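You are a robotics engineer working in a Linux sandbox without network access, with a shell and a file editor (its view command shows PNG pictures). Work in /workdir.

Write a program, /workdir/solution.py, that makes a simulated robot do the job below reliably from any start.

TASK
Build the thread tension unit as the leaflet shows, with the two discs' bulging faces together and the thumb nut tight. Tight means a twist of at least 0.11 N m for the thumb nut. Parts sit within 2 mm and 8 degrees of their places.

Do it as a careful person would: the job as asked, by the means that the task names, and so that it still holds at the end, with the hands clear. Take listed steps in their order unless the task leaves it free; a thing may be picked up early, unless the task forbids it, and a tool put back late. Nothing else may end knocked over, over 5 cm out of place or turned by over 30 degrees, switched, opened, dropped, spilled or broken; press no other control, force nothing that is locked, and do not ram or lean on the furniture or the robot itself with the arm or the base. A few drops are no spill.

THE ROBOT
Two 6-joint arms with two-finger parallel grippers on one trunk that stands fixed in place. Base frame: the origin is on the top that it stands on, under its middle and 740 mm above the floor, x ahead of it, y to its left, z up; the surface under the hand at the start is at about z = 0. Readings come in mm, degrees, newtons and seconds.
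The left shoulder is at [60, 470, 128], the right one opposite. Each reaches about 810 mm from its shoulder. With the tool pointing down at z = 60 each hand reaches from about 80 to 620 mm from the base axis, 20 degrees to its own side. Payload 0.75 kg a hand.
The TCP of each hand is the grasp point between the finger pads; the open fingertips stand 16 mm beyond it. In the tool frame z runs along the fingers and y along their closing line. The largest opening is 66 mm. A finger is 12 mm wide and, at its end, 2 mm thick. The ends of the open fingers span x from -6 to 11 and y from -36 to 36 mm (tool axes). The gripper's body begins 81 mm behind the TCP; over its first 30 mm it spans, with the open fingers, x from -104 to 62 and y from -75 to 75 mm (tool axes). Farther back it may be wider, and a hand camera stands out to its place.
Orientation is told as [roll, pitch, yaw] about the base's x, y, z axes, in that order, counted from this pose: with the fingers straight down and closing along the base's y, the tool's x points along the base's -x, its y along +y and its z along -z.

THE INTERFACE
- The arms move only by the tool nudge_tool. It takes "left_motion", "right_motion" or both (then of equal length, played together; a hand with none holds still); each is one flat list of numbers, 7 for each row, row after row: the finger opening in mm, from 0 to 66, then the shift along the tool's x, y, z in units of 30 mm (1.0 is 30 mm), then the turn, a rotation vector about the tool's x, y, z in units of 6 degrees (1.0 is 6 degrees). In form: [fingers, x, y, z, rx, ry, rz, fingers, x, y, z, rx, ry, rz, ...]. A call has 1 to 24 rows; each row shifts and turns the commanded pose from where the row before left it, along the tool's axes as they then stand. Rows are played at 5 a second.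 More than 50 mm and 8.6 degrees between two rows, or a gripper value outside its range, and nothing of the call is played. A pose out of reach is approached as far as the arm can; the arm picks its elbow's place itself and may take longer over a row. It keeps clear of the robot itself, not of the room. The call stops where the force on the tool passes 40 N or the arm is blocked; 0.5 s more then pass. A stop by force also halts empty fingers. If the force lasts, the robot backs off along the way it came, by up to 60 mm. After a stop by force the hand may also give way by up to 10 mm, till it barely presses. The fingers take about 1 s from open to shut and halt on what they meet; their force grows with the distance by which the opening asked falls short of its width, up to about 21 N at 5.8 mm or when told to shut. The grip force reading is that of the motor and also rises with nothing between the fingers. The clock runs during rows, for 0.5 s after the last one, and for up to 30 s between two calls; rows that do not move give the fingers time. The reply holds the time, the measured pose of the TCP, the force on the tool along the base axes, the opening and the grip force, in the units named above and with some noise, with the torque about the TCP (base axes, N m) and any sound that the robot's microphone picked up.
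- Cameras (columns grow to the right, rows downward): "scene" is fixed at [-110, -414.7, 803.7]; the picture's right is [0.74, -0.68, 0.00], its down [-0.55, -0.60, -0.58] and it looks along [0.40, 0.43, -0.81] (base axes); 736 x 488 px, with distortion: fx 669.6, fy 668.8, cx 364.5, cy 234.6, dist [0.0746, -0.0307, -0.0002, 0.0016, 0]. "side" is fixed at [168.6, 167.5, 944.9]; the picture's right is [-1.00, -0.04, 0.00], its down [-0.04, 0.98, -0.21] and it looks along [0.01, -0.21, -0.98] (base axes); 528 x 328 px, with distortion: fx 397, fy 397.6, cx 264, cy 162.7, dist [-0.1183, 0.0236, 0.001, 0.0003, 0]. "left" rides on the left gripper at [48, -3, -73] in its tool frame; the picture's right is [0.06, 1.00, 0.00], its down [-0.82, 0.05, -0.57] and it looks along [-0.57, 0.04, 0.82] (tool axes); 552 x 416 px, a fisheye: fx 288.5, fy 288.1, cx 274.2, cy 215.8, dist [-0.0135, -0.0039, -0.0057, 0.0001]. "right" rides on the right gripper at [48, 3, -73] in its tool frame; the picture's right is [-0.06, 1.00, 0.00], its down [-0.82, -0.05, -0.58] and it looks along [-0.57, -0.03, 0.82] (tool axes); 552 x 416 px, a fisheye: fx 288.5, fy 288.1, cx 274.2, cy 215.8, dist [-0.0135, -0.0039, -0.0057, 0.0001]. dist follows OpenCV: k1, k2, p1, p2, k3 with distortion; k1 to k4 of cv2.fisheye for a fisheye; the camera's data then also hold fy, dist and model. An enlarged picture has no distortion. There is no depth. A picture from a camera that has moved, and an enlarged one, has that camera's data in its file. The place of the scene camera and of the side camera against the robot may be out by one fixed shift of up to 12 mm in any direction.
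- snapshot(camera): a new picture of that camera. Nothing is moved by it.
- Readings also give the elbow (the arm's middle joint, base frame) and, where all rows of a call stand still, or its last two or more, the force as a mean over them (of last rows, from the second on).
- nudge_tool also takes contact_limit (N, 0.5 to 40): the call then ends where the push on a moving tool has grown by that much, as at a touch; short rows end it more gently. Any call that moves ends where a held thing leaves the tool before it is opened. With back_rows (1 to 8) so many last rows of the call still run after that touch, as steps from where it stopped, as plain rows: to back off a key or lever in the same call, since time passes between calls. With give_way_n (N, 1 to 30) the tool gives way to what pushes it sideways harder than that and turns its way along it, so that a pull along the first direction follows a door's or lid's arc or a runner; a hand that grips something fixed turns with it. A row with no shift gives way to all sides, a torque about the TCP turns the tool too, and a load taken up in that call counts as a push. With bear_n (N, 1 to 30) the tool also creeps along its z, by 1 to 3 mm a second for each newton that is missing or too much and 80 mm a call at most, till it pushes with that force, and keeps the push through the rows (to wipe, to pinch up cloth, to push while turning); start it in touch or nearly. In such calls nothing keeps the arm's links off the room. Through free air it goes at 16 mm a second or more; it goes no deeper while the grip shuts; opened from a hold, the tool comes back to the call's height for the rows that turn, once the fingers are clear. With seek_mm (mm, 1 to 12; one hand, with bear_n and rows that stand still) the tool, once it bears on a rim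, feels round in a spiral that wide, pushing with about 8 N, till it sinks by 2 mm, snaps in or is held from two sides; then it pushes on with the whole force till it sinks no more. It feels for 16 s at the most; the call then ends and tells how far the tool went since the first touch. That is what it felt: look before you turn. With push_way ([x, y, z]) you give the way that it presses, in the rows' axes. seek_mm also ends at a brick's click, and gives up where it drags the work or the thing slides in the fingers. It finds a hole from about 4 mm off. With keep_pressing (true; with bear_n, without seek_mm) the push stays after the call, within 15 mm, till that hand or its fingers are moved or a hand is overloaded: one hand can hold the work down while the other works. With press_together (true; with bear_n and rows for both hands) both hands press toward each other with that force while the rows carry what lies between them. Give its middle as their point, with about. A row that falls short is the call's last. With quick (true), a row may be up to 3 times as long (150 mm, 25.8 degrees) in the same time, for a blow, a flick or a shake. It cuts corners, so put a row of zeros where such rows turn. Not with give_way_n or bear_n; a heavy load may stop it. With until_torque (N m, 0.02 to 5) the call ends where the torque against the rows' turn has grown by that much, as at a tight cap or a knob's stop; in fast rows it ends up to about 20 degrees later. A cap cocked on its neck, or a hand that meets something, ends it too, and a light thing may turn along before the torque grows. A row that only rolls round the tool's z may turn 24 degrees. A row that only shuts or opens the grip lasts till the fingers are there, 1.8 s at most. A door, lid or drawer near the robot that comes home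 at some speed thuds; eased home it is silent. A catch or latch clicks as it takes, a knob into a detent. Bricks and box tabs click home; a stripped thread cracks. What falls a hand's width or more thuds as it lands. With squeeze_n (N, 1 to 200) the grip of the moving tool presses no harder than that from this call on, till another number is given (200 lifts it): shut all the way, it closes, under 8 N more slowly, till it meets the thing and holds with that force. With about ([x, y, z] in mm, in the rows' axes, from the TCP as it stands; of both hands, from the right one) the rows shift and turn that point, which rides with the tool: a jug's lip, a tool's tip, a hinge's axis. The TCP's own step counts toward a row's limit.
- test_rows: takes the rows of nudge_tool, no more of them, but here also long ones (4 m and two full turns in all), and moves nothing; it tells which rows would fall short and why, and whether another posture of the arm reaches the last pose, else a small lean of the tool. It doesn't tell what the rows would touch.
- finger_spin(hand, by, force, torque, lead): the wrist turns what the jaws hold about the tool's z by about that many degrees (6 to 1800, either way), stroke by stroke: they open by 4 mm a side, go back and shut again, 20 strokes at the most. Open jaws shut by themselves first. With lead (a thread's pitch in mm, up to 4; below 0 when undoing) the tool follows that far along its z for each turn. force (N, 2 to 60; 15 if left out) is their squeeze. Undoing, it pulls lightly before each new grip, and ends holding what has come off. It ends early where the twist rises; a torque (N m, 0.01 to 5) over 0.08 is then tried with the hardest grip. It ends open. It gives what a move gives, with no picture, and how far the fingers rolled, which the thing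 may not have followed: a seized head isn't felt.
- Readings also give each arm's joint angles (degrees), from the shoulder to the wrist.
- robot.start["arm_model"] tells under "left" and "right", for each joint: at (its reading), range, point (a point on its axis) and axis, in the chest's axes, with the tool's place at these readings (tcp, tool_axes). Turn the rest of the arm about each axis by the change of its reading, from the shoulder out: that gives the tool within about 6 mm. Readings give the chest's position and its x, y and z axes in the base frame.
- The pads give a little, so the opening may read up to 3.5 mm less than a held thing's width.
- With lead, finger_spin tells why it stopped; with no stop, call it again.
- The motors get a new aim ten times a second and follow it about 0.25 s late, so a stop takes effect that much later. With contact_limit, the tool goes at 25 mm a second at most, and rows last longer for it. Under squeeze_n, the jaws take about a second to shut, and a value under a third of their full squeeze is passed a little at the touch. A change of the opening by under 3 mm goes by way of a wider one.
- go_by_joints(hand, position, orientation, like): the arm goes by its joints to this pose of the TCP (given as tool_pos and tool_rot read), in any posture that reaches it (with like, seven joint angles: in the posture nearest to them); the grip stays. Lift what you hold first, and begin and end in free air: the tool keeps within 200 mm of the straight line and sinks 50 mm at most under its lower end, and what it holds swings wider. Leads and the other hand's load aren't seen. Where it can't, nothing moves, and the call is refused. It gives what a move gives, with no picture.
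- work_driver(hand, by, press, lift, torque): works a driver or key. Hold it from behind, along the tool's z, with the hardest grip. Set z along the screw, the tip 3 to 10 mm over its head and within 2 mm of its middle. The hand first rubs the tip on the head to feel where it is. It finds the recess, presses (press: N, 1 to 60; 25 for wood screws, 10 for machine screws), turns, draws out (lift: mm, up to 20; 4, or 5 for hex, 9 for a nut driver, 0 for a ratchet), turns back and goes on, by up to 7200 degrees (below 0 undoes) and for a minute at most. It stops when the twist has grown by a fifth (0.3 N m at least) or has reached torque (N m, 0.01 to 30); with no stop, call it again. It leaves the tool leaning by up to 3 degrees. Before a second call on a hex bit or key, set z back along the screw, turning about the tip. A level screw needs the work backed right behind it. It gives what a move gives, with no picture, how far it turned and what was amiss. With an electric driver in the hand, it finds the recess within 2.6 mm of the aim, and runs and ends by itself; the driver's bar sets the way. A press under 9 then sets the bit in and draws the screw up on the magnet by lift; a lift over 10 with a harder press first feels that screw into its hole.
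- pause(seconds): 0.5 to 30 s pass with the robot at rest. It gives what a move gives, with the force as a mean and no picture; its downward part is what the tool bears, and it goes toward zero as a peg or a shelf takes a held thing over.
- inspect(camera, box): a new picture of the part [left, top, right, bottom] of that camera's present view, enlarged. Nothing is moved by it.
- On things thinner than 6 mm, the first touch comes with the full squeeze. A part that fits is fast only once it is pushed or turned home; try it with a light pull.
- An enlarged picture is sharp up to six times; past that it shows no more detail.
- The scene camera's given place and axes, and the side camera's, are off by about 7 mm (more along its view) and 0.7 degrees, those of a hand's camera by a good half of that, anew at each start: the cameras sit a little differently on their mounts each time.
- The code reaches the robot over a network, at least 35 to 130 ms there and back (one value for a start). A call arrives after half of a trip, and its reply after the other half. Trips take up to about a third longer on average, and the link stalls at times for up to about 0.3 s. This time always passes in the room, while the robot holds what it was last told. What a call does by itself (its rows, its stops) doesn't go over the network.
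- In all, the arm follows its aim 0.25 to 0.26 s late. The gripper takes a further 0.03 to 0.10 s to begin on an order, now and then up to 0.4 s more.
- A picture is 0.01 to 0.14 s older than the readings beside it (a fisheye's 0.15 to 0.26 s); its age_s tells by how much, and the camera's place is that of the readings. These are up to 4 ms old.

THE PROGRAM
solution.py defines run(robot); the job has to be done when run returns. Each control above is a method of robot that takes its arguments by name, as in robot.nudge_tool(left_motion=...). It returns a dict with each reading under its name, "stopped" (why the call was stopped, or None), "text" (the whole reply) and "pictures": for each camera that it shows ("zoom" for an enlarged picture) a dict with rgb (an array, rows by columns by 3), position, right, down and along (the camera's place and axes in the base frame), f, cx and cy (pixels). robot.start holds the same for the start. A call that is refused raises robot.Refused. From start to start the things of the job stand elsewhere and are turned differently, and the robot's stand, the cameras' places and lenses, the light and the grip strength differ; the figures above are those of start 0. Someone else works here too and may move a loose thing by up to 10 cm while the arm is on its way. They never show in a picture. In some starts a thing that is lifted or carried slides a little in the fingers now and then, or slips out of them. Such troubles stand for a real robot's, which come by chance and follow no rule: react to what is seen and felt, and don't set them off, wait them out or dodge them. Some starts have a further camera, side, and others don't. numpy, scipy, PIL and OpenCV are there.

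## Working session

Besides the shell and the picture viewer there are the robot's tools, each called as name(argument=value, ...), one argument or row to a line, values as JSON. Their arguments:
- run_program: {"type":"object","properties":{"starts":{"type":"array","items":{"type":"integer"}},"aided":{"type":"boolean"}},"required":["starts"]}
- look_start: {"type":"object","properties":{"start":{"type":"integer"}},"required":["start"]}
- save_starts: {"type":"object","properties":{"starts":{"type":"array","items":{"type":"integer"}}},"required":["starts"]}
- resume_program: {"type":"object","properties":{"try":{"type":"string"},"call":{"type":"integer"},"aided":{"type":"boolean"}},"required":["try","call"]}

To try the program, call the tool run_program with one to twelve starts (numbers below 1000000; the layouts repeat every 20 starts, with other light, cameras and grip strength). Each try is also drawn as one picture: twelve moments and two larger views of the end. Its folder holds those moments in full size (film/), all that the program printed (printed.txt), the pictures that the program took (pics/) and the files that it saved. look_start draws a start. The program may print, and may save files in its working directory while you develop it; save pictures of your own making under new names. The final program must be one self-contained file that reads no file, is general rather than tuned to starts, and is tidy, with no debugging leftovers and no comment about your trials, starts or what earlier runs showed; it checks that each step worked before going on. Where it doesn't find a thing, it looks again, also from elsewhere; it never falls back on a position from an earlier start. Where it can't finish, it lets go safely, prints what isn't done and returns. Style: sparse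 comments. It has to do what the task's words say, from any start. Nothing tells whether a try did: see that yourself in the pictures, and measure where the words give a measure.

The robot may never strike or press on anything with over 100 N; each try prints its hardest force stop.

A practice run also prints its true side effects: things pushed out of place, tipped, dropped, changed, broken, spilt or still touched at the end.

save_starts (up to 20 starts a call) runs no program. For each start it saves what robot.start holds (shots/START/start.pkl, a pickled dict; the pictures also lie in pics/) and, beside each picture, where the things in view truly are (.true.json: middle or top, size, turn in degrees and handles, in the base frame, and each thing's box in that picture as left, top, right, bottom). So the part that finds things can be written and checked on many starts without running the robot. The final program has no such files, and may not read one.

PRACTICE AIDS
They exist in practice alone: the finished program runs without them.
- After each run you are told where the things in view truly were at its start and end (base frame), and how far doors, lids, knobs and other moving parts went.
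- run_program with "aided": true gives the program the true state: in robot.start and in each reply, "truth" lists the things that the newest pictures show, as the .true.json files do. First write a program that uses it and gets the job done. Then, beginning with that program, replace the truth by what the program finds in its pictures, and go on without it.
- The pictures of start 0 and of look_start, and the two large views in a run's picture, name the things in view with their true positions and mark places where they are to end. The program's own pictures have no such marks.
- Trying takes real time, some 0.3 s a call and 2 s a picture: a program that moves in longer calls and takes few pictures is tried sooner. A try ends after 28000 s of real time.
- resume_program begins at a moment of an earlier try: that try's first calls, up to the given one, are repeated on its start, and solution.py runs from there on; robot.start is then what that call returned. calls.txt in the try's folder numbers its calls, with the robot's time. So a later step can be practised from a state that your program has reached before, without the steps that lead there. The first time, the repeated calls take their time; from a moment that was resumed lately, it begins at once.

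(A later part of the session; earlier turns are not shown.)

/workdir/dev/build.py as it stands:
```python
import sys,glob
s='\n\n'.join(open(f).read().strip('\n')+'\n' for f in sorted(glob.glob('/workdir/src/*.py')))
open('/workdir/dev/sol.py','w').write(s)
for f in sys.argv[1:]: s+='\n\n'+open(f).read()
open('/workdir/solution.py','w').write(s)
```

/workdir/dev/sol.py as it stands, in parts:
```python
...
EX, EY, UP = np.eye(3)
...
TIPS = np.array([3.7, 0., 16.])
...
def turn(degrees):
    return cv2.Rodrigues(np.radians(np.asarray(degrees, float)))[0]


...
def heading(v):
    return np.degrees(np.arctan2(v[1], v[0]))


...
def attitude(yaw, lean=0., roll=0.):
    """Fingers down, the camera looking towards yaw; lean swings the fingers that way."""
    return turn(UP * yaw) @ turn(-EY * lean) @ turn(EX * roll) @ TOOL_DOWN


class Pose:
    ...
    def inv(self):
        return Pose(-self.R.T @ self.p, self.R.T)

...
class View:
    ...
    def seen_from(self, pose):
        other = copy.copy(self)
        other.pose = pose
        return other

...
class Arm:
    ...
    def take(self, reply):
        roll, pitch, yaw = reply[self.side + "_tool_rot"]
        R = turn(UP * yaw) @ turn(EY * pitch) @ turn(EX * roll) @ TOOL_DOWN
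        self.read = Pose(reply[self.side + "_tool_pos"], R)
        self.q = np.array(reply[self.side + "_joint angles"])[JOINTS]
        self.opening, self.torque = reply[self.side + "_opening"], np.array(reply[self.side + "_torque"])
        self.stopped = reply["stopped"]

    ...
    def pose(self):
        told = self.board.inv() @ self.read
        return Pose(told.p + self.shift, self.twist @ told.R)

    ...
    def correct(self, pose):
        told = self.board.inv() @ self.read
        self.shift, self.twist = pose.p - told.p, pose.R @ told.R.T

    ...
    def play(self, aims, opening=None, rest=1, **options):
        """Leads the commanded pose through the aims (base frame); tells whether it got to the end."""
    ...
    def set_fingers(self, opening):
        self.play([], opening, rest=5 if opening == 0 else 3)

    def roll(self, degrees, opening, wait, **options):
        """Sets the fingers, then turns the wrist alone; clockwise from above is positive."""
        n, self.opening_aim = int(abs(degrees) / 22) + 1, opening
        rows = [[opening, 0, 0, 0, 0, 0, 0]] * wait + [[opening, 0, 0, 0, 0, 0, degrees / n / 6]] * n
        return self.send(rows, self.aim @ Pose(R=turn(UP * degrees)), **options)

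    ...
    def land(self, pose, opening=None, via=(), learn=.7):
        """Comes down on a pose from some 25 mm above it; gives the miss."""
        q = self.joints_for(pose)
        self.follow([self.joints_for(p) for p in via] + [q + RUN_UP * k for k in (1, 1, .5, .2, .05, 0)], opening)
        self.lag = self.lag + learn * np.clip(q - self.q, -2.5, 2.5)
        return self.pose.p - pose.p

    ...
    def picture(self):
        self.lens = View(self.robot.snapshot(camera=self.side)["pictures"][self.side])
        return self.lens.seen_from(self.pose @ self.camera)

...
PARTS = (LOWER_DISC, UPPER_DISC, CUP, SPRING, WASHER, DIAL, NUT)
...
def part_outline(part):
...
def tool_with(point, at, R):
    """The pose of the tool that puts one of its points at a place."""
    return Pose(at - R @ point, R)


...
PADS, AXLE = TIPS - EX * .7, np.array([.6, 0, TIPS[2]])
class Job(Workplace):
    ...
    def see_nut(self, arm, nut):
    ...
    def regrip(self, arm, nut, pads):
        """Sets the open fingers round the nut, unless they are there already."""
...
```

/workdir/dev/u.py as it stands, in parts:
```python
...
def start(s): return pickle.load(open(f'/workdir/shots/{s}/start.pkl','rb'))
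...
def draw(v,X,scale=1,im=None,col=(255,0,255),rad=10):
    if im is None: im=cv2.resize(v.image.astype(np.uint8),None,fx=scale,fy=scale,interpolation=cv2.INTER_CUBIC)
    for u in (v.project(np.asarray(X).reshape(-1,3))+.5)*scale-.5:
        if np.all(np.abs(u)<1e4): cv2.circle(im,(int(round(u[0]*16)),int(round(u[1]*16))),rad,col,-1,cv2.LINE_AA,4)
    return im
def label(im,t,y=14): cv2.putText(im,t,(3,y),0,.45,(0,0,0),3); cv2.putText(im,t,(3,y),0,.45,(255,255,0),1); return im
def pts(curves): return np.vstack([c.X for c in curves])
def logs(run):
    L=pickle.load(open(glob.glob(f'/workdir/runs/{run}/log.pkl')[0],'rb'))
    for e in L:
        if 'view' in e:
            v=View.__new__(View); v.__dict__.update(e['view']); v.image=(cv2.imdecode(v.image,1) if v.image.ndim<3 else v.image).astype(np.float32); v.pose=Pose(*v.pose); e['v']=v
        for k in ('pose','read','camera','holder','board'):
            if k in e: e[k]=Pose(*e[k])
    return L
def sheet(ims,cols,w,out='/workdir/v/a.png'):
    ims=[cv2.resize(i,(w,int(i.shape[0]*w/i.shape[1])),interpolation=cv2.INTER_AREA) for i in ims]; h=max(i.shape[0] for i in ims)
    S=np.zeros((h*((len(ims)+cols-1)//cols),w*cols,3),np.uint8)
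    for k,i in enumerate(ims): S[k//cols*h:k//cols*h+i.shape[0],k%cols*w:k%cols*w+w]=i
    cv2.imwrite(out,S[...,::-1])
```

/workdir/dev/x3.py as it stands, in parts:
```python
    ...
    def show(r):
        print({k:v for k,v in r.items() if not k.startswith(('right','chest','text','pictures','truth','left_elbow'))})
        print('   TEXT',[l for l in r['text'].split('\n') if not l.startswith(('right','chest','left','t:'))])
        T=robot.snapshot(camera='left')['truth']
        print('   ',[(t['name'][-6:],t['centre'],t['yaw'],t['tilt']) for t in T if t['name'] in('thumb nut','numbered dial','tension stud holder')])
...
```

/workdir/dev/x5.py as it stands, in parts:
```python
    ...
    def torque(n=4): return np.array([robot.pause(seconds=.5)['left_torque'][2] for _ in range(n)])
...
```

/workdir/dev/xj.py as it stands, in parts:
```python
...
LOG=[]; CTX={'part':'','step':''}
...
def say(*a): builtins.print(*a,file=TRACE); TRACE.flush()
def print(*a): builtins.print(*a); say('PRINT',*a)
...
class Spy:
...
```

```bash
cd /workdir && head -150 runs/020_start0/trace.txt | cut -c1-200
```

```text
== lower disc t 0 call 0 at [0. 0. 0.]
  > survey call 0 t 0
   found [ 0.45 -0.35] {'lower disc': ([-50.0, -195.0, 19.0], 0.91), 'upper disc': ([-59.0, 126.0, 19.0], 0.85), 'dial': ([80.0, 204.0, 11.0], 0.99), 'thumb nut': ([94.0, 141.0, 11.0], 0.98), 'spring 
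   plan right roll 0 lean -0 True room 47
  > hover call 20 t 6
  > calibrate call 20 t 6
    tips [6.91 1.72 7.1 ] 0.95
    sight 0.64 n181 shift [-3.42  1.24 -1.45] [-0.61 -0.78 -2.39] sd [0.74 1.03 0.45 0.09 0.19 0.13]
    land [1.79 1.37 4.05]
    sight 0.23 n46 shift [-3.03  1.63 -1.29] [-0.78 -0.67 -2.28] sd [0.77 1.52 0.97 0.3  0.39 0.27]
  > recognise call 27 t 24
    fit#20 recognise 0.98 at [ -50.33 -193.85   19.43] d [-0.13  0.65  0.43] tilt 0.4
  > grasp call 27 t 24
    land [ 1.02 -0.17 -1.34]
    land [0.12 0.23 0.46]
    slide miss [-0.9 -1.3  0.3] op 26.5
  > thread call 31 t 33
  > align call 31 t 33
    land [-1.65  0.1  -2.35]
    sight 0.48 n107 shift [-2.48  2.13 -2.41] [-0.7  -0.61 -2.28] sd [0.3  0.3  0.41 0.09 0.14 0.15]
    fit#22 align 0.92 at [ -0.96   0.57 101.22] d [0.19 0.05 0.67] tilt 0.5
    holder True [0.36 0.03] 0.2 z -2.66 [-0.69 -0.61 -2.28]
    land [-0.61  0.11 -2.76]
    fit#23 align 0.85 at [-0.65  0.12 90.05] d [0.   0.01 0.01] tilt 0.3
    holder True [0.17 0.22] 0.1 z -2.64 [-0.65 -0.6  -2.28]
    dip 6.1 tips [-0.34 -0.66 84.67]
    fit#24 thread 0.87 at [-0.05 -0.11 87.52] d [-0.02 -0.02  0.05] tilt 0.3
PRINT Once more, as the lower disc did not go over the stud.
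  > recover call 38 t 41
    slide miss [ 0.4  -0.5  -2.13] op 26.5
  > survey call 39 t 43
   found [ 0.45 -0.34] {'lower disc': ([-50.0, -195.0, 19.0], 0.91), 'upper disc': ([-59.0, 126.0, 19.0], 0.85), 'dial': ([80.0, 204.0, 11.0], 0.99), 'thumb nut': ([94.0, 141.0, 11.0], 0.98), 'spring 
== lower disc t 47.2 call 42 at [0. 0. 0.]
  > thread call 42 t 47
  > align call 42 t 47
    land [-0.7  1.   0.4]
    sight 0.49 n110 shift [-2.35  2.02 -2.3 ] [-0.63 -0.66 -2.3 ] sd [0.31 0.29 0.42 0.09 0.15 0.15]
    fit#27 align 0.92 at [ -0.62   0.86 104.87] d [-0.02 -0.13  0.13] tilt 0.2
    holder True [0.39 0.09] 0.2 z -2.54 [-0.64 -0.66 -2.3 ]
    land [ 0.18 -0.14  0.61]
    fit#28 align 0.88 at [ 0.21 -0.06 93.32] d [ 0.01  0.05 -0.07] tilt 0.2
    holder True [0.68 0.13] 0.2 z -2.12 [-0.59 -0.67 -2.3 ]
    dip 9.8 tips [-0.47 -1.07 81.73]
    fit#29 thread 0.76 at [-0.17 -0.59 84.71] d [ 0.01 -0.02  0.09] tilt 0.9
    slide miss [-0.18  0.01  0.32] op 26.5
    slide miss [-0.2  -2.2  -4.53] op 40.6
  > is_seated call 52 t 65
    holder True [ 0.38 -0.05] 0.2 z -2.52 [-0.62 -0.72 -2.3 ]
    fit#30 is_seated 0.91 at [-0.37 -0.55  0.71] d [ 0.01 -0.6   0.71] tilt 0.1
   seated True
== upper disc t 64.8 call 53 at [-58.92 125.89  19.  ]
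   plan left roll 0 lean -0 True room 26
  > hover call 53 t 65
  > calibrate call 54 t 69
    tips [ 3.82  1.03 18.06] 0.82
    sight 0.60 n167 shift [-7.   -3.02  1.68] [-2.04  0.6   0.33] sd [0.75 1.15 0.54 0.1  0.2  0.12]
    land [ 0.06 -1.99  5.68]
    sight 0.28 n59 shift [-7.38 -2.79  1.01] [-1.91  0.72  0.49] sd [0.39 1.33 0.52 0.11 0.25 0.29]
  > recognise call 61 t 77
    fit#34 recognise 0.95 at [-60.04 126.1   19.63] d [-0.9   0.71  0.63] tilt 0.1
  > grasp call 61 t 77
    land [ 0.   -0.07 -0.21]
    slide miss [-0.6  1.6  0.1] op 26.5
  > thread call 64 t 84
  > align call 64 t 84
    land [-0.44 -0.03 -0.08]
    sight 0.54 n123 shift [-6.37 -2.96  1.01] [-2.05  0.89  0.23] sd [0.34 0.32 0.33 0.09 0.13 0.13]
    fit#36 align 0.45 at [  1.18  -2.67 100.88] d [ 0.73 -2.49 -3.07] tilt 1.0
    fit#36 align 0.38 at [ 1.99 -4.4  97.4 ] d [ 1.77 -4.89 -6.36] tilt 30.0
    fit#36 align 0.37 at [ 1.74 -4.03 97.99] d [ 1.45 -4.31 -5.87] tilt 19.4
    fit#36 align 0.54 at [ 1.49 -3.45 99.31] d [ 1.12 -3.51 -4.61] tilt 7.9
    fit#36 align 0.53 at [  1.02  -2.32 101.61] d [ 0.57 -2.15 -2.34] tilt 3.4
    fit#36 align 0.48 at [  0.5   -0.9  103.89] d [-0.03 -0.5  -0.03] tilt 9.2
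    fit#36 align 0.36 at [  0.64  -0.8  102.99] d [ 0.04 -0.18 -0.87] tilt 18.9
    fit#36 align 0.33 at [  0.42   0.15 104.16] d [-0.26  0.99  0.41] tilt 29.5
    holder True [0.64 0.35] -0.0 z 0.65 [-2.05  0.9   0.23]
    land [ 0.11  0.51 -0.99]
    fit#37 align 0.54 at [ 0.03  0.42 91.85] d [-0.02  0.01  0.05] tilt 4.1
    fit#37 align 0.39 at [ 0.32 -0.38 90.12] d [ 0.5  -1.45 -1.49] tilt 30.6
    fit#37 align 0.47 at [ 0.04  0.24 91.95] d [ 0.14 -0.63  0.23] tilt 19.7
    fit#37 align 0.54 at [-0.23  0.72 91.93] d [-0.21  0.07  0.15] tilt 9.2
    fit#37 align 0.57 at [-0.03  0.57 92.24] d [-0.09  0.15  0.43] tilt 5.3
    fit#37 align 0.52 at [-0.63  1.68 95.7 ] d [-0.76  1.5   3.92] tilt 11.5
    fit#37 align 0.40 at [-0.76  3.05 93.3 ] d [-0.97  3.09  1.58] tilt 18.5
    fit#37 align 0.38 at [ 2.28 -6.06 85.3 ] d [ 1.99 -5.81 -6.32] tilt 30.1
    holder True [0.78 0.03] 0.0 z 0.05 [-2.04  0.9   0.23]
    land [-0.83  0.39 -0.65]
    land [ 0.17  0.59 -0.85]
    fit#38 align 0.57 at [ 0.21  0.54 91.96] d [0.   0.02 0.02] tilt 4.0
    holder True [0.89 0.33] 0.0 z 0.83 [-2.03  0.9   0.23]
    dip 8.7 tips [-0.75  5.01 90.09]
    fit#39 thread 0.60 at [ 0.34  1.66 86.21] d [-0.01 -0.02  0.04] tilt 4.3
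    slide miss [ 1.7  -1.78 12.37] op 8.2
    slide miss [-0.2   0.5  -3.19] op 40.2
  > is_seated call 77 t 104
    holder True [ 0.74 -0.13] 0.1 z -0.01 [-2.02  0.9   0.23]
    fit#40 is_seated 0.47 at [-1.18  0.86 -1.92] d [-0.44  0.72 -1.92] tilt 0.1
   seated True
== spring cup t 104.1 call 78 at [   6.03 -119.95   16.  ]
   plan right roll 0 lean -0 True room 27
  > hover call 78 t 104
    land [ 0.7  -1.88  0.88]
    sight 0.47 n95 shift [-2.05  1.93 -1.73] [-0.64 -0.54 -2.28] sd [0.42 0.71 0.41 0.1  0.11 0.14]
  > recognise call 82 t 113
    fit#42 recognise 0.89 at [   5.04 -118.93   15.86] d [-0.42 -1.14 -0.14] tilt 0.1
  > grasp call 82 t 113
    land [-0.83  1.28  0.86]
    land [ 0.37 -0.92 -1.24]
    land [0.37 0.78 0.46]
    slide miss [-0.7 -1.6 -1.6] op 23.0
  > thread call 87 t 124
  > align call 87 t 124
    land [-1.32  0.5  -1.4 ]
    sight 0.49 n111 shift [-1.94  2.52 -2.51] [-0.62 -0.49 -2.24] sd [0.34 0.29 0.44 0.1  0.15 0.16]
    fit#44 align 0.93 at [ -0.87   2.01 102.54] d [0.41 0.9  0.72] tilt 0.3
    holder True [0.63 0.31] 0.2 z -2.78 [-0.59 -0.49 -2.24]
    land [0.17 0.42 0.47]
    fit#45 align 0.90 at [ 0.2   0.26 93.48] d [-0.04 -0.1   0.2 ] tilt 0.2
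    holder True [0.64 0.33] 0.3 z -2.64 [-0.56 -0.49 -2.24]
    dip 9.6 tips [-0.55 -1.3  85.14]
    fit#46 thread 0.89 at [-0.22 -0.67 81.89] d [-0.01 -0.06  0.16] tilt 1.3
    slide miss [ 0.1   0.88 21.57] op 23.0
    slide miss [-0.2  -1.2  -5.34] op 35.9
  > is_seated call 97 t 138
    holder True [0.92 0.63] 0.2 z -2.58 [-0.59 -0.55 -2.24]
    fit#47 is_seated 0.82 at [-0.1  -0.51 -2.99] d [ 0.83  0.12 -2.99] tilt 0.1
   seated True
== spring t 138.3 call 98 at [-147.15   52.13    0.  ]
   plan left roll -30 lean 26 True room 8
  > hover call 98 t 138
    land [ 1.02 -0.9   0.8 ]
    sight 0.25 n31 shift [-5.13 -2.98  1.4 ] [-1.91  0.66  0.51] sd [0.42 1.72 1.08 0.37 0.44 0.37]
  > recognise call 103 t 150
    fit#49 recognise 0.74 at [-147.05   55.77   -2.27] d [-0.39 -0.89 -2.27] tilt 0.1
  > grasp call 103 t 150
    land [-2.5  -2.98  6.62]
    land [-2.71 -1.08  5.52]
    land [-2.6  -1.68  5.72]
    STOP nudge_tool stopped in row 7 (left hand): the force on the tool passed its limit at 42 N (the readings are from after the 
PRINT Once more, as the left arm was stopped: stopped in row 7 (left hand): the force on the tool passed its limit at 42 N (the readings are from after the stop); the commanded pose is now the measure
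  > recover call 107 t 158
    slide miss [  7.9    2.11 -15.46] op 38.6
== spring t 162.8 call 109 at [0. 0. 0.]
  > survey call 109 t 163
   found [ 0.47 -0.31] {'dial': ([80.0, 204.0, 11.0], 0.99), 'thumb nut': ([94.0, 141.0, 11.0], 0.98), 'stop washer': ([51.0, -205.0, 19.0], 0.93), 'spring': ([-147.0, 52.0, 0.0], 0.83)}
   plan left roll -30 lean 26 True room 8
  > hover call 128 t 167
    land [  8.83   3.87 -14.8 ]
    sight 0.25 n32 shift [-5.13 -2.87  1.44] [-1.57  0.67  0.74] sd [0.34 1.99 0.89 0.18 0.46 0.38]
  > recognise call 132 t 183
```

View /workdir/runs/020_start0/film.png

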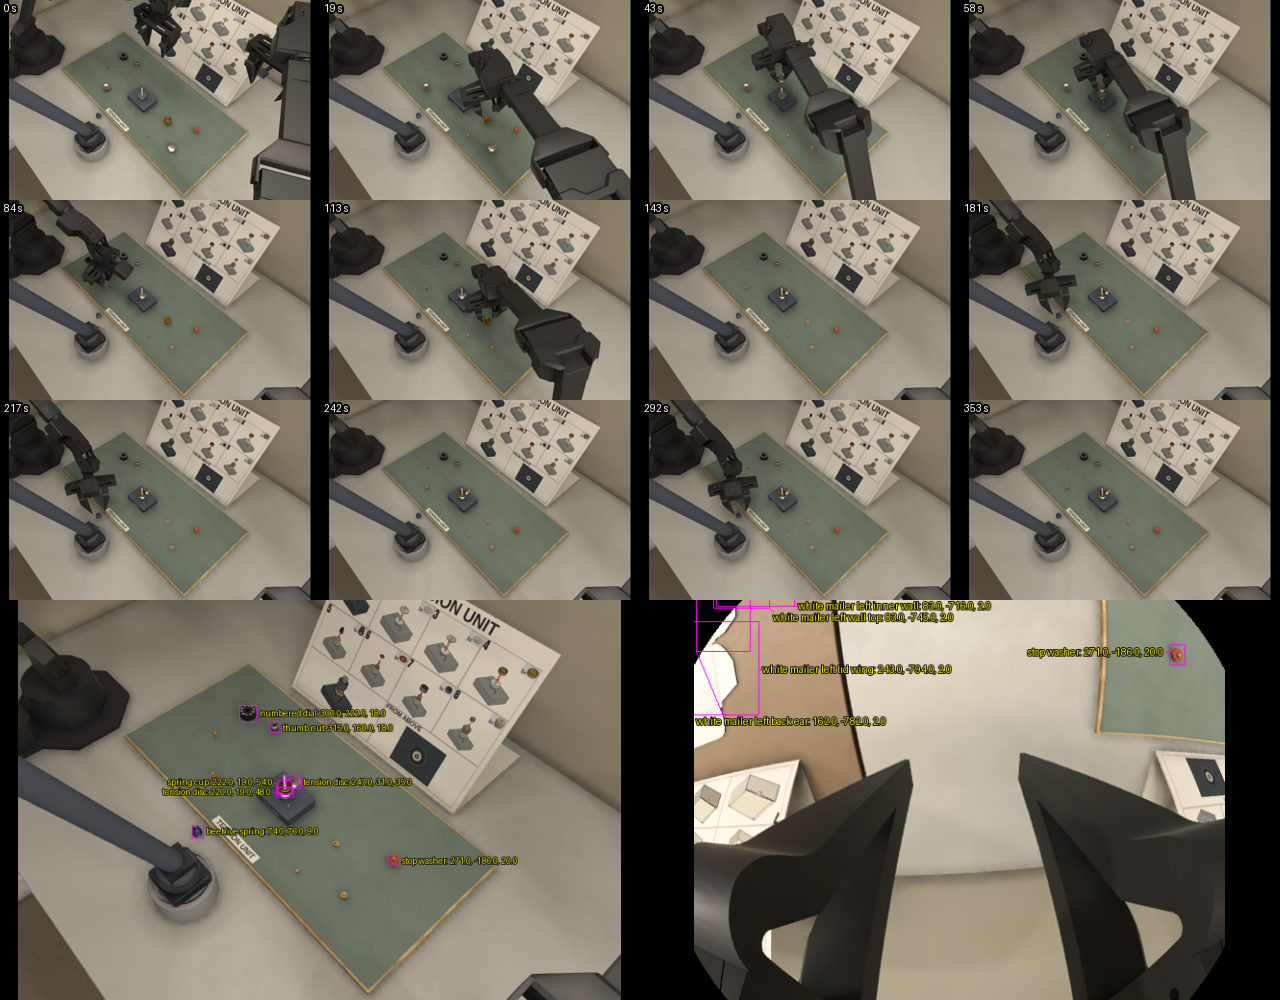

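```bash
cd /workdir && cat > dev/show.py <<'EOF'
import sys; sys.path.insert(0,'/workdir/dev')
from u import *
run=sys.argv[1]; L=logs(run); ims=[]
P={p.name:p for p in PARTS}
for a in sys.argv[2:]:
    plain=a.endswith('p'); k=int(a.rstrip('p')); e=L[k]; v=e['v']; im=v.image.astype(np.uint8).copy()
    if not plain and e.get('fits'):
        f=max(e['fits'],key=lambda f:f['share']); pose=Pose(*f['pose']); w=v.seen_from(Pose(*f['cam']))
        X=pose@pts(part_outline(P[f['name']])(pose.inv()@w.pose.p,w)); im=draw(w,X,im=im,rad=14)
    ims.append(label(im,'%d %s %s'%(k,e['part'],e['step'])))
sheet(ims,min(len(ims),3 if len(ims)<7 else 4),420 if len(ims)<7 else 340)
EOF
python3 dev/show.py 020_start0 34p 36p 38 39p 40 47; python3 - <<'EOF'
import sys; sys.path.insert(0,'/workdir/dev')
from u import *
L=logs('020_start0')
for k in range(33,48):
    e=L[k]; print(k,e['step'],e.get('op'),[(t['centre'],t['tilt']) for t in e['truth'] if 'disc' in t['name']], e['board']@(e['pose']@TIPS) if 'pose' in e else '')
EOF
```

```text
33 hover 49.9 [([220.0, 19.0, 48.0], 0), ([160.0, 145.0, 21.0], 180)] [157.65 145.88  39.62]
34 hover 49.9 [([220.0, 19.0, 48.0], 0), ([160.0, 145.0, 21.0], 180)] [157.22 146.15  38.96]
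35 align 26.1 [([220.0, 19.0, 48.0], 0), ([220.0, 19.0, 106.0], 169)] [216.09  22.1  102.94]
36 align 26.1 [([220.0, 19.0, 48.0], 0), ([220.0, 19.0, 106.0], 169)] [217.07  21.89 102.94]
37 align 26.1 [([220.0, 19.0, 48.0], 0), ([219.0, 22.0, 98.0], 167)] [216.02  25.68  95.71]
38 align 26.1 [([220.0, 19.0, 48.0], 0), ([219.0, 23.0, 97.0], 168)] [216.3   25.47  95.8 ]
39 thread 26.1 [([220.0, 19.0, 48.0], 0), ([220.0, 24.0, 92.0], 167)] [216.58  26.83  90.09]
40 is_seated 40.2 [([219.0, 20.0, 48.0], 0), ([223.0, 24.0, 63.0], 90)] [217.68  23.98  98.69]
41 hover 45.6 [([219.0, 20.0, 48.0], 0), ([223.0, 24.0, 63.0], 90)] [ 222.78 -100.97   37.87]
42 hover 45.6 [([219.0, 20.0, 48.0], 0), ([223.0, 24.0, 63.0], 90)] [ 223.15 -101.04   38.67]
43 align 23.0 [([219.0, 20.0, 48.0], 0), ([223.0, 24.0, 63.0], 90)] [215.88  22.03 106.66]
44 align 23.0 [([219.0, 20.0, 48.0], 0), ([223.0, 24.0, 63.0], 90)] [215.99  22.62 105.89]
45 align 23.0 [([219.0, 20.0, 48.0], 0), ([223.0, 24.0, 63.0], 90)] [216.91  21.32  96.82]
46 thread 23.0 [([219.0, 20.0, 48.0], 0), ([223.0, 24.0, 63.0], 90)] [216.54  20.52  85.14]
47 is_seated 35.9 [([219.0, 20.0, 48.0], 0), ([246.0, 32.0, 35.0], 0)] [217.22  20.41  97.51]
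```

View /workdir/v/a.png

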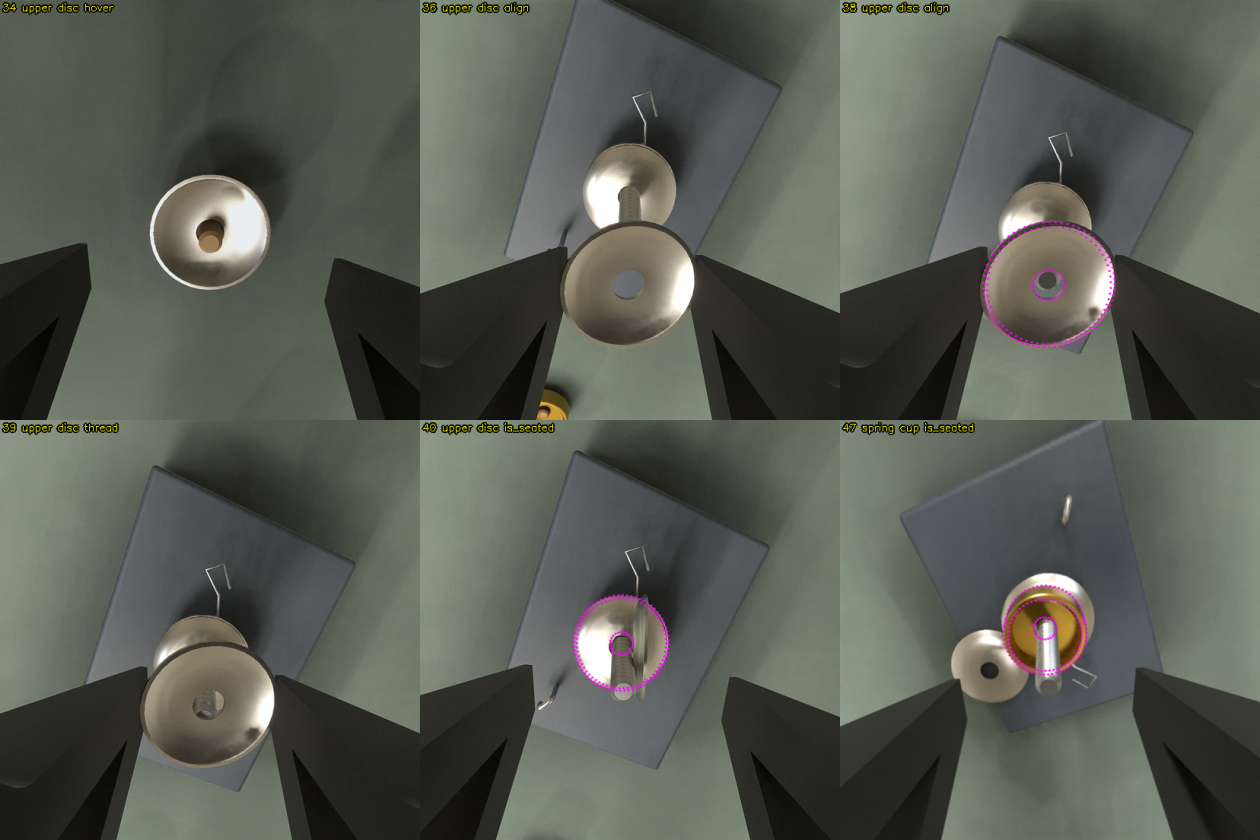

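```bash
cd /workdir && for s in 2 4 6; do echo "#### $s"; sed -n '/> screw_on/,$p' runs/020_start$s/trace.txt | grep -v -e 'fit#' -e 'holder True' -e sight | sed -e 's/true \[(\[/T/; s/\])\?, /;/g; s/\.0,/,/g; s/\.0;/;/g' | awk '/land/{n++; next} {if(n) printf("   (%d lands)\n",n); n=0; print}' | cut -c1-130 | sed -e 's/    twist /tw /; s/ op / /' | tr '\n' '|' | sed 's/|   nut/\nnut/g; s/  */ /g'; echo; done
```

```text
#### 2
 > screw_on call 194 t 270| > align call 194 t 270| (2 lands)| dip 5.0 tips [-1.42 -3.73 94.12]| spin free True wrist 124
nut [ 2.18 0.08 85.77] T220, 70, 92;88, 0)] holder [([220, 70, 51;-90, 0)]| (2 lands)| spin free True wrist 124
nut [ 2.14 0.02 84.94] T220, 70, 91;-162, 0)] holder [([220, 70, 51;-90, 0)]| (2 lands)| spin free True wrist 124
nut [ 2.59 0.41 84.08] T220, 71, 90;-48, 0)] holder [([220, 71, 51;-89, 0)]| (1 lands)| spin free True wrist 124
nut [ 2.51 1.09 83.46] T220, 71, 90;64, 0)] holder [([220, 71, 51;-89, 0)]| (1 lands)| spin free True wrist 124
nut [ 2.43 0.5 82.75] T220, 71, 89;176, 0)] holder [([220, 71, 51;-89, 0)]| (1 lands)| spin free True wrist 124
nut [ 2.51 0.76 81.98] T220, 71, 88;-72, 0)] holder [([220, 71, 51;-89, 0)]| (3 lands)| spin free True wrist 124
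nut [ 2.64 1.02 81.39] T220, 71, 87;42, 0)] holder [([220, 71, 51;-89, 0)]| (1 lands)| spin free True wrist 124
nut [ 2.56 1.01 80.69] T220, 71, 87;153, 0)] holder [([220, 71, 51;-89, 0)]| (2 lands)| STOP nudge_tool stopped in row 15 (left hand): the torque grew by the amount asked; the commanded pose is now the measured one| spin free False wrist 125
nut [ 2.58 0.74 80.4 ] T220, 71, 86;-14, 0)] holder [([220, 71, 51;-89, 0)]| (4 lands)|tw 0.028 31.6|tw 0.080 16.6|tw 0.090 16.6|tw 0.118 16.6| wrench 0.090
nut [ 2.74 0.74 80.06] T220, 71, 86;-34, 0)] holder [([220, 71, 51;-90, 0)]| (1 lands)|tw 0.035 31.7|tw 0.095 16.6|tw 0.080 16.6|tw 0.133 16.8| wrench 0.098
nut [ 2.55 0.97 79.94] T220, 71, 86;-37, 0)] holder [([220, 71, 51;-90, 0)]| (2 lands)|tw 0.043 31.9|tw 0.090 16.6|tw 0.083 16.6|tw 0.128 16.6| wrench 0.085
nut [ 2.43 0.81 80.2 ] T220, 71, 86;-40, 0)] holder [([220, 71, 51;-90, 0)]| (1 lands)|tw 0.033 31.7|tw 0.070 16.8|tw 0.107 16.6|tw 0.113 16.6| wrench 0.080
nut [ 2.23 0.81 80.19] T220, 71, 86;-42, 0)] holder [([220, 71, 51;-90, 0)]| (1 lands)|tw 0.037 31.7|tw 0.018 16.8|tw 0.125 16.5|tw 0.103 16.6| wrench 0.087
nut [ 2.03 0.24 80.2 ] T220, 71, 86;-44, 0)] holder [([220, 71, 51;-91, 0)]| (4 lands)|tw 0.040 31.7|tw 0.077 16.6|tw 0.090 16.5|tw 0.098 16.6| wrench 0.058
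nut [ 2.16 0.92 80.27] T220, 71, 86;-45, 0)] holder [([220, 71, 51;-91, 0)]| (3 lands)|tw 0.020 31.7|tw 0.120 16.8|tw 0.110 16.6|tw 0.110 16.5| wrench 0.100
nut [ 2.31 0.86 80.26] T220, 71, 86;-47, 0)] holder [([220, 71, 51;-91, 0)]| (2 lands)|tw 0.033 32.4|tw 0.115 16.9|tw 0.115 16.6|tw 0.112 16.6| wrench 0.083| slide miss [-0.68 1.11 -0.2 ] 31.6|PRINT The thumb nut took a twist of 0.10 N m, which is not tight.| > leave call 443 t 623|PRINT left 0 pics 106 t 628 real 1221|
#### 4
 > screw_on call 182 t 269| > align call 182 t 269| (3 lands)| dip 8.6 tips [-1.25 -1.95 90.37]| spin free True wrist 124
nut [-0.14 0.21 85.34] T270, 70, 92;-53, 0)] holder [([270, 70, 51;-90, 0)]| (2 lands)| spin free True wrist 124
nut [ 0.25 0.44 84.35] T270, 70, 91;59, 0)] holder [([270, 70, 51;-90, 0)]| (1 lands)| spin free True wrist 124
nut [ 0.04 0.6 83.53] T270, 70, 90;170, 0)] holder [([270, 70, 51;-90, 0)]| (3 lands)| spin free True wrist 124
nut [ 0.26 0.65 82.87] T270, 70, 89;-78, 0)] holder [([270, 70, 51;-90, 0)]| (1 lands)| spin free True wrist 124
nut [ 0.27 0.68 82.23] T270, 70, 89;34, 0)] holder [([270, 70, 51;-91, 0)]| (1 lands)| spin free True wrist 124
nut [ 0.3 0.78 81.49] T270, 71, 88;146, 0)] holder [([270, 71, 51;-91, 0)]| (1 lands)| spin free True wrist 124
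nut [ 0.39 0.93 80.7 ] T270, 71, 87;-103, 0)] holder [([270, 71, 51;-90, 0)]| (5 lands)| spin free True wrist 124
nut [ 0.48 1.03 80.07] T270, 71, 87;8, 0)] holder [([270, 71, 51;-90, 0)]| (2 lands)| STOP nudge_tool stopped in row 14 (left hand): the torque grew by the amount asked; the commanded pose is now the measured one| spin free False wrist 125
nut [ 0.47 1.43 79.99] T270, 71, 86;-163, 0)] holder [([270, 71, 51;-90, 0)]| (4 lands)|tw 0.015 31.6|tw 0.077 16.5|tw 0.068 16.5|tw 0.083 16.5| wrench 0.068
nut [-0.81 1.64 79.82] T268, 71, 86;-176, 0)] holder [([268, 71, 51;-92, 0)]| (1 lands)|tw 0.053 31.6|tw 0.135 16.7|tw 0.128 16.5|tw 0.128 16.5| wrench 0.083
nut [-3.54 1.41 79.6 ] T266, 71, 86;177, 0)] holder [([266, 71, 51;-95, 0)]| (1 lands)|tw 0.025 32.4|tw 0.147 16.7|tw 0.068 16.7|tw 0.148 16.2| wrench 0.123
nut [-5.29 1.4 79.7 ] T264, 71, 86;171, 0)] holder [([264, 71, 51;-98, 0)]| (1 lands)|tw 0.027 32.4|tw 0.128 16.7|tw 0.090 16.7|tw 0.070 16.5| wrench 0.100
nut [-8.01 0.76 79.62] T261, 71, 86;166, 0)] holder [([261, 71, 51;-101, 0)]| (1 lands)|tw 0.000 31.6|tw 0.122 16.5|tw 0.120 16.7|tw 0.125 16.7| wrench 0.125
nut [-10.79 1.07 79.48] T259, 71, 86;159, 0)] holder [([259, 71, 51;-105, 0)]| (2 lands)|tw 0.020 31.6|tw 0.155 16.5|tw 0.150 16.5|tw 0.180 16.5| wrench 0.160
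nut [-14.06 1.32 79.47] T255, 71, 86;152, 0)] holder [([255, 71, 51;-109, 0)]| (2 lands)|tw 0.030 31.6|tw 0.142 16.5|tw 0.115 16.5|tw 0.173 16.7| wrench 0.143| slide miss [-1.29 1.21 -1.4 ] 31.9|PRINT The thumb nut took a twist of 0.16 N m.| > leave call 406 t 594|PRINT left 0 pics 97 t 599 real 1190|
#### 6
 > screw_on call 194 t 287| > align call 194 t 287| (8 lands)| dip 7.9 tips [-2.4 -2.26 89.68]| spin free True wrist 124
nut [-2.19 -1.76 85.62] T220, 20, 92;126, 0)] holder [([220, 20, 51;-90, 0)]| (1 lands)| spin free True wrist 124
nut [-2.34 -2.17 84.75] T220, 20, 91;-122, 0)] holder [([220, 20, 51;-90, 0)]| (5 lands)| spin free True wrist 124
nut [-2.65 -1.62 83.94] T219, 21, 90;-7, 0)] holder [([219, 21, 51;-91, 0)]| (1 lands)| spin free True wrist 124
nut [-3.02 -1.17 83.22] T219, 21, 90;104, 0)] holder [([219, 21, 51;-91, 0)]| (2 lands)| spin free True wrist 124
nut [-3.08 -0.8 82.63] T219, 21, 89;-143, 0)] holder [([219, 21, 51;-91, 0)]| (2 lands)| spin free True wrist 124
nut [-4. -0.25 81.88] T218, 22, 88;-31, 0)] holder [([218, 22, 51;-92, 0)]| (7 lands)| spin free True wrist 124
nut [-3.82 -0.35 81.08] T218, 22, 87;83, 0)] holder [([218, 22, 51;-92, 0)]| (6 lands)| spin free True wrist 124
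nut [-3.62 -0.37 80.44] T218, 22, 87;-166, 0)] holder [([218, 22, 51;-92, 0)]| (7 lands)| STOP nudge_tool stopped in row 16 (left hand): the torque grew by the amount asked; the commanded pose is now the measured one| spin free False wrist 126
nut [-4.47 -0.11 80.1 ] T218, 22, 86;13, 0)] holder [([218, 22, 51;-93, 0)]| (6 lands)|tw -0.007 31.7|tw 0.035 16.8|tw 0.048 16.5|tw 0.033 16.8| wrench 0.055
nut [-4.8 0.38 80.14] T217, 23, 86;-1, 0)] holder [([217, 23, 51;-94, 0)]| (10 lands)|tw 0.005 31.7|tw 0.095 16.8|tw 0.062 16.5|tw 0.103 16.5| wrench 0.098
nut [-5.93 0.89 80.06] T216, 23, 86;-6, 0)] holder [([216, 23, 51;-95, 0)]| (3 lands)|tw 0.030 31.7|tw 0.085 16.8|tw 0.102 16.8|tw 0.088 16.5| wrench 0.072
nut [-7.21 0.34 79.95] T215, 23, 86;-11, 0)] holder [([215, 23, 51;-97, 0)]| (1 lands)|tw 0.010 31.7|tw 0.095 16.8|tw 0.022 16.8|tw 0.117 16.5| wrench 0.107
nut [-7.98 1.16 79.93] T215, 23, 86;-14, 0)] holder [([215, 23, 51;-97, 0)]| (2 lands)|tw 0.028 32.3|tw 0.117 16.8|tw 0.100 16.8|tw 0.128 16.5| wrench 0.100
nut [-7.43 1.69 79.85] T215, 24, 86;-16, 0)] holder [([215, 24, 51;-97, 0)]| (3 lands)|tw -0.000 31.7|tw 0.120 16.8|tw 0.092 16.8|tw 0.113 16.5| wrench 0.120
nut [-8.41 1.37 79.87] T214, 24, 86;-20, 0)] holder [([214, 24, 51;-99, 0)]| (1 lands)|tw 0.068 31.7|tw 0.147 16.8|tw 0.122 16.8|tw 0.070 16.8| wrench 0.080
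nut [-10.08 1.6 80.02] T212, 24, 86;-24, 0)] holder [([212, 24, 51;-101, 0)]| (6 lands)|tw 0.022 31.7|tw 0.105 16.8|tw 0.128 16.8|tw 0.090 16.8| wrench 0.105| slide miss [-0.69 0.71 -1.8 ] 31.7|PRINT The thumb nut took a twist of 0.12 N m.| > leave call 482 t 701|PRINT left 0 pics 95 t 706 real 1315|
```

```bash
cd /workdir && sed -n '/== spring t/,$p' runs/020_start7/trace.txt | cut -c1-170 | head -60; echo; sed -n '/== spring t/,$p' runs/020_start9/trace.txt | cut -c1-170 | head -14; grep -B14 -A3 'nut is not where' runs/020_start2/trace.txt | cut -c1-170
```

```text
== spring t 165.4 call 118 at [-158.69  161.34    0.  ]
   plan left roll 0 lean -0 True room 59
  > hover call 118 t 165
    land [-0.07 -0.45  0.55]
    sight 0.59 n98 shift [ -6.32 -10.74   0.92] [ 0.11 -2.97 -3.55] sd [0.68 1.78 1.4  0.33 0.42 0.19]
  > recognise call 121 t 170
    fit#51 recognise 0.65 at [-149.68  158.68    7.69] d [-1.15 -0.9  -3.33] tilt 101.0
  > stand_up call 121 t 170
  > hover call 121 t 170
    land [ 2.43 -2.67  1.82]
    sight 0.00 n0 shift [ -6.32 -10.74   0.92] [ 0.11 -2.97 -3.55] sd [2.  2.  2.  0.5 0.5 0.5]
    fit#53 stand_up 0.60 at [-140.98  166.04    2.95] d [ 8.98  7.02 -5.58] tilt 100.9
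  > grasp call 125 t 177
    land [-3.55 -4.76  4.73]
    slide miss [-1.7  2.   1.4] op 15.6
  > set_down call 128 t 183
    land [-0.79 -0.58 -1.05]
    sight 0.49 n156 shift [-10.4  -11.77  -2.59] [ 0.58 -2.36 -4.77] sd [0.73 1.41 0.99 0.11 0.19 0.11]
    slide miss [0.72 1.19 1.85] op 15.4
    slide miss [-0.9 -0.   2.2] op 38.5
   plan left roll 0 lean -0 True room 70
  > hover call 135 t 199
    land [-3.26 -3.73  2.81]
    sight 0.16 n40 shift [ -9.88 -11.77  -1.31] [ 0.12 -2.76 -4.56] sd [1.94 2.   1.61 0.28 0.35 0.47]
  > recognise call 138 t 204
PRINT Once more, as the spring is not where it was seen.
  > recover call 138 t 204
    slide miss [-1.6   1.8   0.01] op 38.5
== spring t 207.6 call 140 at [0. 0. 0.]
  > survey call 140 t 208
   found [-0.46  1.59] {'thumb nut': ([-176.0, -69.0, 0.0], 0.99), 'stop washer': ([49.0, -205.0, 19.0], 0.87), 'dial': ([111.0, -93.0, 11.0], 0.87), 'spring': ([-102.0, 
   plan left roll 0 lean -0 True room 70
  > hover call 157 t 210
    land [ 0.82 -1.37  1.79]
    sight 0.18 n44 shift [-10.13 -10.72  -0.77] [ 0.29 -2.77 -4.33] sd [1.84 1.17 1.06 0.26 0.27 0.37]
  > recognise call 160 t 221
    fit#74 recognise 0.60 at [-100.34  206.82   17.83] d [-1.51 -0.93 -4.2 ] tilt 103.5
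  > stand_up call 160 t 221
PRINT Once more, as no hand can get at the lying spring.
  > recover call 160 t 221
    slide miss [-1.    2.8  -0.57] op 38.5
== spring t 225.3 call 162 at [0. 0. 0.]
  > survey call 162 t 225
   found [-0.46  1.6 ] {'thumb nut': ([-176.0, -69.0, 0.0], 0.99), 'stop washer': ([49.0, -205.0, 19.0], 0.87), 'dial': ([111.0, -93.0, 11.0], 0.87), 'spring': ([-102.0, 
   plan left roll 0 lean -0 True room 70
  > hover call 179 t 228
    land [ 0.46  0.39 -1.07]
    sight 0.15 n35 shift [-10.19 -11.21  -0.7 ] [ 0.18 -2.76 -4.34] sd [1.84 1.2  1.07 0.27 0.27 0.4 ]
  > recognise call 182 t 239
    fit#91 recognise 0.58 at [-100.02  206.71   18.08] d [-1.19 -1.02 -3.94] tilt 103.8
  > stand_up call 182 t 239
PRINT Once more, as no hand can get at the lying spring.
  > recover call 182 t 239
    slide miss [-3.2   3.5   1.11] op 38.5
== spring t 242.7 call 184 at [0. 0. 0.]
  > survey call 184 t 243
   found [-0.47  1.49] {'thumb nut': ([-176.0, -69.0, 0.0], 0.99), 'stop washer': ([49.0, -205.0, 19.0], 0.87), 'dial': ([111.0, -93.0, 11.0], 0.86), 'spring': ([-106.0, 
   plan left roll 0 lean -0 True room 70
  > hover call 201 t 245
    land [-0.18  0.32  1.  ]

== spring t 117.7 call 86 at [-138.04  116.74    0.  ]
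   plan left roll -15 lean -0 True room 24
  > hover call 86 t 118
    land [ 1.32  0.71 -0.15]
    sight 0.44 n79 shift [  2.76 -10.1    2.27] [-0.43 -0.5   0.  ] sd [0.33 1.98 1.44 0.24 0.46 0.08]
  > recognise call 89 t 122
    fit#38 recognise 0.75 at [-139.88  116.68    1.08] d [-0.18  0.38  1.08] tilt 0.1
  > grasp call 89 t 122
    land [-2.06 -4.78  6.38]
    STOP nudge_tool stopped in row 7 (left hand): the force on the tool passed its limit at 42 N (the readings are from after the 
PRINT Once more, as the left arm was stopped: stopped in row 7 (left hand): the force on the tool passed its limit at 42 N (the readings are from after the stop); the com
  > recover call 91 t 126
    slide miss [ 0.29  2.8  -5.41] op 38.4
== spring t 131.0 call 93 at [0. 0. 0.]
    dip 16.7 tips [-0.2   2.18 82.88]
    fit#67 thread 0.71 at [ 0.03  1.39 76.74] d [-0.    0.09  0.1 ] tilt 2.4
    slide miss [ 0.   -0.31 -0.59] op 30.9
    slide miss [-0.29  0.4  -2.74] op 43.9
  > is_seated call 162 t 233
    holder True [ 1.77 -0.  ] -0.0 z 1.79 [-1.19 -0.69 -1.54]
    fit#68 is_seated 0.73 at [-1.88 -0.17  0.31] d [-0.11 -0.18  0.31] tilt 0.1
   seated True
== thumb nut t 232.8 call 163 at [ 66.76 123.11  11.  ]
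   plan left roll 0 lean -0 True room 32
  > hover call 163 t 233
    land [-0.79 -0.26  1.09]
    sight 0.47 n75 shift [ 3.54 -6.56  0.23] [-0.75 -0.63 -1.76] sd [1.08 2.   0.62 0.3  0.44 0.36]
  > recognise call 166 t 236
PRINT Once more, as the thumb nut is not where it was seen.
  > recover call 166 t 236
    slide miss [-1.29  0.52 -0.94] op 40.0
== thumb nut t 240.7 call 168 at [0. 0. 0.]
```

```bash
cd /workdir
grep -n "stopped in row 15" runs/020_start2/trace.txt; grep -n -i "until_torque" runs/020_start2/calls.txt | cut -c1-60,200-330 | tail -3; sed -n '255,275p' runs/020_start2/calls.txt | cut -c1-100; for s in 0 2 4 6 7 9; do grep -o "grip_force[^,]*" runs/020_start$s/calls.txt | tail -1; done; ls runs/020_start2 | head
```

```text
284:    STOP nudge_tool stopped in row 15 (left hand): the torque grew by the amount asked; the commanded pose is now the measured one
255 402.2 s nudge_tool
256 403.2 s nudge_tool
257 404.5 s nudge_tool
258 405.5 s nudge_tool
259 406.5 s nudge_tool
260 407.6 s nudge_tool
261 408.6 s nudge_tool
262 409.8 s nudge_tool
263 410.8 s nudge_tool
264 411.8 s nudge_tool
265 412.8 s nudge_tool
266 413.8 s nudge_tool
267 416.3 s nudge_tool
268 416.4 s inspect
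269 418.5 s nudge_tool
270 419.8 s nudge_tool
271 420.8 s nudge_tool
272 421.8 s nudge_tool
273 422.9 s nudge_tool
274 423.9 s nudge_tool
275 425.7 s nudge_tool
calls.txt
film
film.png
log.pkl
pics
printed.txt
solution.py
trace.txt
```

```bash
cd /workdir && python3 - <<'EOF'
import sys; sys.path.insert(0,'/workdir/dev')
from u import *
for s in (2,4,6):
    L=logs('020_start%d'%s)
    print(s,[(k,e['call'],e['side']) for k,e in enumerate(L) if e['step']=='screw_on'][7:10])
EOF
cat > dev/xr.py <<'EOF'
def restore(robot,run,k,layout):
    L=pickle.load(open('/workdir/runs/%s/log.pkl'%run,'rb')); e=L[k]
    st=pickle.load(open('/workdir/shots/%d/start.pkl'%layout,'rb'))
    S=Spy(robot); S.start=st; J=Job(S); J.board=Pose(*e['board']); J.holder=Pose(*e['holder'])
    A=[a for a in J.arms if a.side==e['side']][0]
    for a in J.arms: a.board=J.board; a.take(robot.start); a.aim=a.read; a.parked=a is not A; a.opening_aim=float(np.clip(a.opening,0,66))
    A.camera=Pose(*e['camera']); A.correct(Pose(*e['pose'])); A.calibrated=True
    return J,A
EOF
cat > dev/xt.py <<'EOF'
def run(robot):
    J,A=restore(robot,'020_start2',K,2); R=J.robot
    A.picture()
    nut=np.r_[J.holder.p[:2],80.3]
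    A.land(tool_with(PADS,nut+UP*5.5,attitude(heading(-A.pose.R[:,0]))),40,learn=1.)
    def stroke(limit,step,total,h):
        nonlocal nut
        nut=J.see_nut(A,nut); J.regrip(A,nut+UP*(h-5.5),PADS); A.roll(4,32,0); A.set_fingers(0); A.play([],rest=2); w0=A.wrist
        g=R.last['left_grip_force']; c=PADS*(1,1,0)
        ok=A.play([A.aim@Pose(c-turn(UP*a)@c,turn(UP*a)) for a in np.arange(step,total+.1,step)],rest=0,until_torque=limit)
        say('STROKE limit',limit,'step',step,'h',h,'reached',not ok,'turned %.1f'%(w0-A.wrist),'torque',A.torque[2],'grip',g,R.last['left_grip_force'],'op',A.opening,'force',R.last['left_wrist_force'])
        A.roll(A.wrist-125,32,2)
    for a in [(.1,3,36,5.5),(.11,3,36,5.5),(.12,3,36,5.5),(.13,3,36,5.5),(.15,3,36,5.5),(.12,6.5,39,5.5),(.15,6.5,39,5.5),(.12,3,36,2.5),(.15,3,36,2.5),(.2,3,36,2.5),(.12,3,36,8),(.15,3,36,8)]:
        stroke(*a)
    J.see_nut(A,nut)
    pickle.dump(LOG,open('log.pkl','wb'))
EOF
```

```text
2 [(97, 236, 'left'), (98, 241, 'left'), (99, 268, 'left')]
4 [(89, 228, 'left'), (90, 233, 'left'), (91, 260, 'left')]
6 [(86, 256, 'left'), (87, 266, 'left'), (88, 295, 'left')]
```

```bash
cd /workdir && sed -i 's/,K,2)/,98,2)/' dev/xt.py && python3 dev/build.py dev/xj.py dev/xr.py dev/xt.py && sed -n '234,243p' runs/020_start2/calls.txt
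```

```text
234 367.6 s nudge_tool
235 371.1 s nudge_tool
236 371.2 s inspect
237 373.3 s nudge_tool
238 375.4 s nudge_tool
239 379.7 s nudge_tool
240 382.7 s nudge_tool
241 382.8 s inspect
242 384.9 s nudge_tool
243 386.9 s nudge_tool
```

resume_program(
  try="020_start2",
  call=241,
  aided=true,
)

```text
start 2: the program ran to its end; ended at 538 s after 97 calls; force stops 0; side effects: none; picture: runs/021_start2/film.png
truly, at the start (base frame, mm): tension disc middle [170.0, -125.0, 21.0], turned -90.0 degrees; tension disc middle [160.0, 195.0, 21.0], turned -90.0 degrees; spring cup middle [225.0, -50.0, 21.0], turned -90.0 degrees; beehive spring middle [315.0, -11.0, 20.0], turned -160.0 degrees; stop washer middle [270.0, -135.0, 20.0], turned -90.0 degrees; numbered dial middle [226.0, 349.0, 18.0], turned -76.0 degrees; thumb nut middle [286.0, 193.0, 18.0], turned -171.0 degrees; tension stud holder middle [220.0, 70.0, 51.0], turned -90.0 degrees; tension unit leaflet middle [512.0, 33.0, 133.0], turned -91.0 degrees; tension unit job board middle [245.0, 70.0, 13.0], turned -90.0 degrees
truly, at the end (base frame, mm): tension disc middle [218.0, 71.0, 48.0], turned -92.0 degrees; tension disc middle [218.0, 71.0, 50.0], turned -90.0 degrees; spring cup middle [218.0, 70.0, 56.0], turned -90.0 degrees; stop washer middle [218.0, 71.0, 73.0], turned -84.0 degrees; numbered dial middle [218.0, 71.0, 73.0], turned -120.0 degrees; thumb nut middle [218.0, 71.0, 86.0], turned -45.0 degrees; tension stud holder middle [218.0, 71.0, 51.0], turned -93.0 degrees; tension unit job board middle [245.0, 70.0, 13.0], turned -90.0 degrees; tension unit leaflet middle [512.0, 33.0, 133.0], turned -91.0 degrees; white mailer left lid wing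 middle [243.0, -744.0, 2.0], turned to 0.0 degrees (shut 90.0, open 0.0); white mailer left back ear middle [162.0, -732.0, 2.0], turned to 0.0 degrees (shut 90.0, open 0.0); white mailer left inner wall middle [83.0, -666.0, 2.0], turned to 0.0 degrees (shut 90.0, open 0.0); white mailer left wall top middle [83.0, -695.0, 2.0], turned to 0.0 degrees (shut 90.0, open 0.0); white mailer left outer wall middle [83.0, -725.0, 2.0], turned to -0.0 degrees (shut 90.0, open 0.0); white mailer tuck flap middle [317.0, -835.0, 2.0], turned to -0.0 degrees (shut 90.0, open 0.0)
truly, parts that move: white mailer left lid wing turns from 90 (shut) to 0 (open) degrees: 0 at the start, 0 to 0 on the way, 0 at the end; white mailer left back ear turns from 90 (shut) to 0 (open) degrees: 0 at the start, 0 to 0 on the way, 0 at the end; white mailer left inner wall turns from 90 (shut) to 0 (open) degrees: 0 at the start, 0 to 0 on the way, 0 at the end; white mailer tuck flap turns from 90 (shut) to 0 (open) degrees: -0 at the start, -0 to -0 on the way, -0 at the end; white mailer left wall top turns from 90 (shut) to 0 (open) degrees: 0 at the start, 0 to 0 on the way, 0 at the end; white mailer left outer wall turns from 90 (shut) to 0 (open) degrees: -0 at the start, -0 to -0 on the way, -0 at the end
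```

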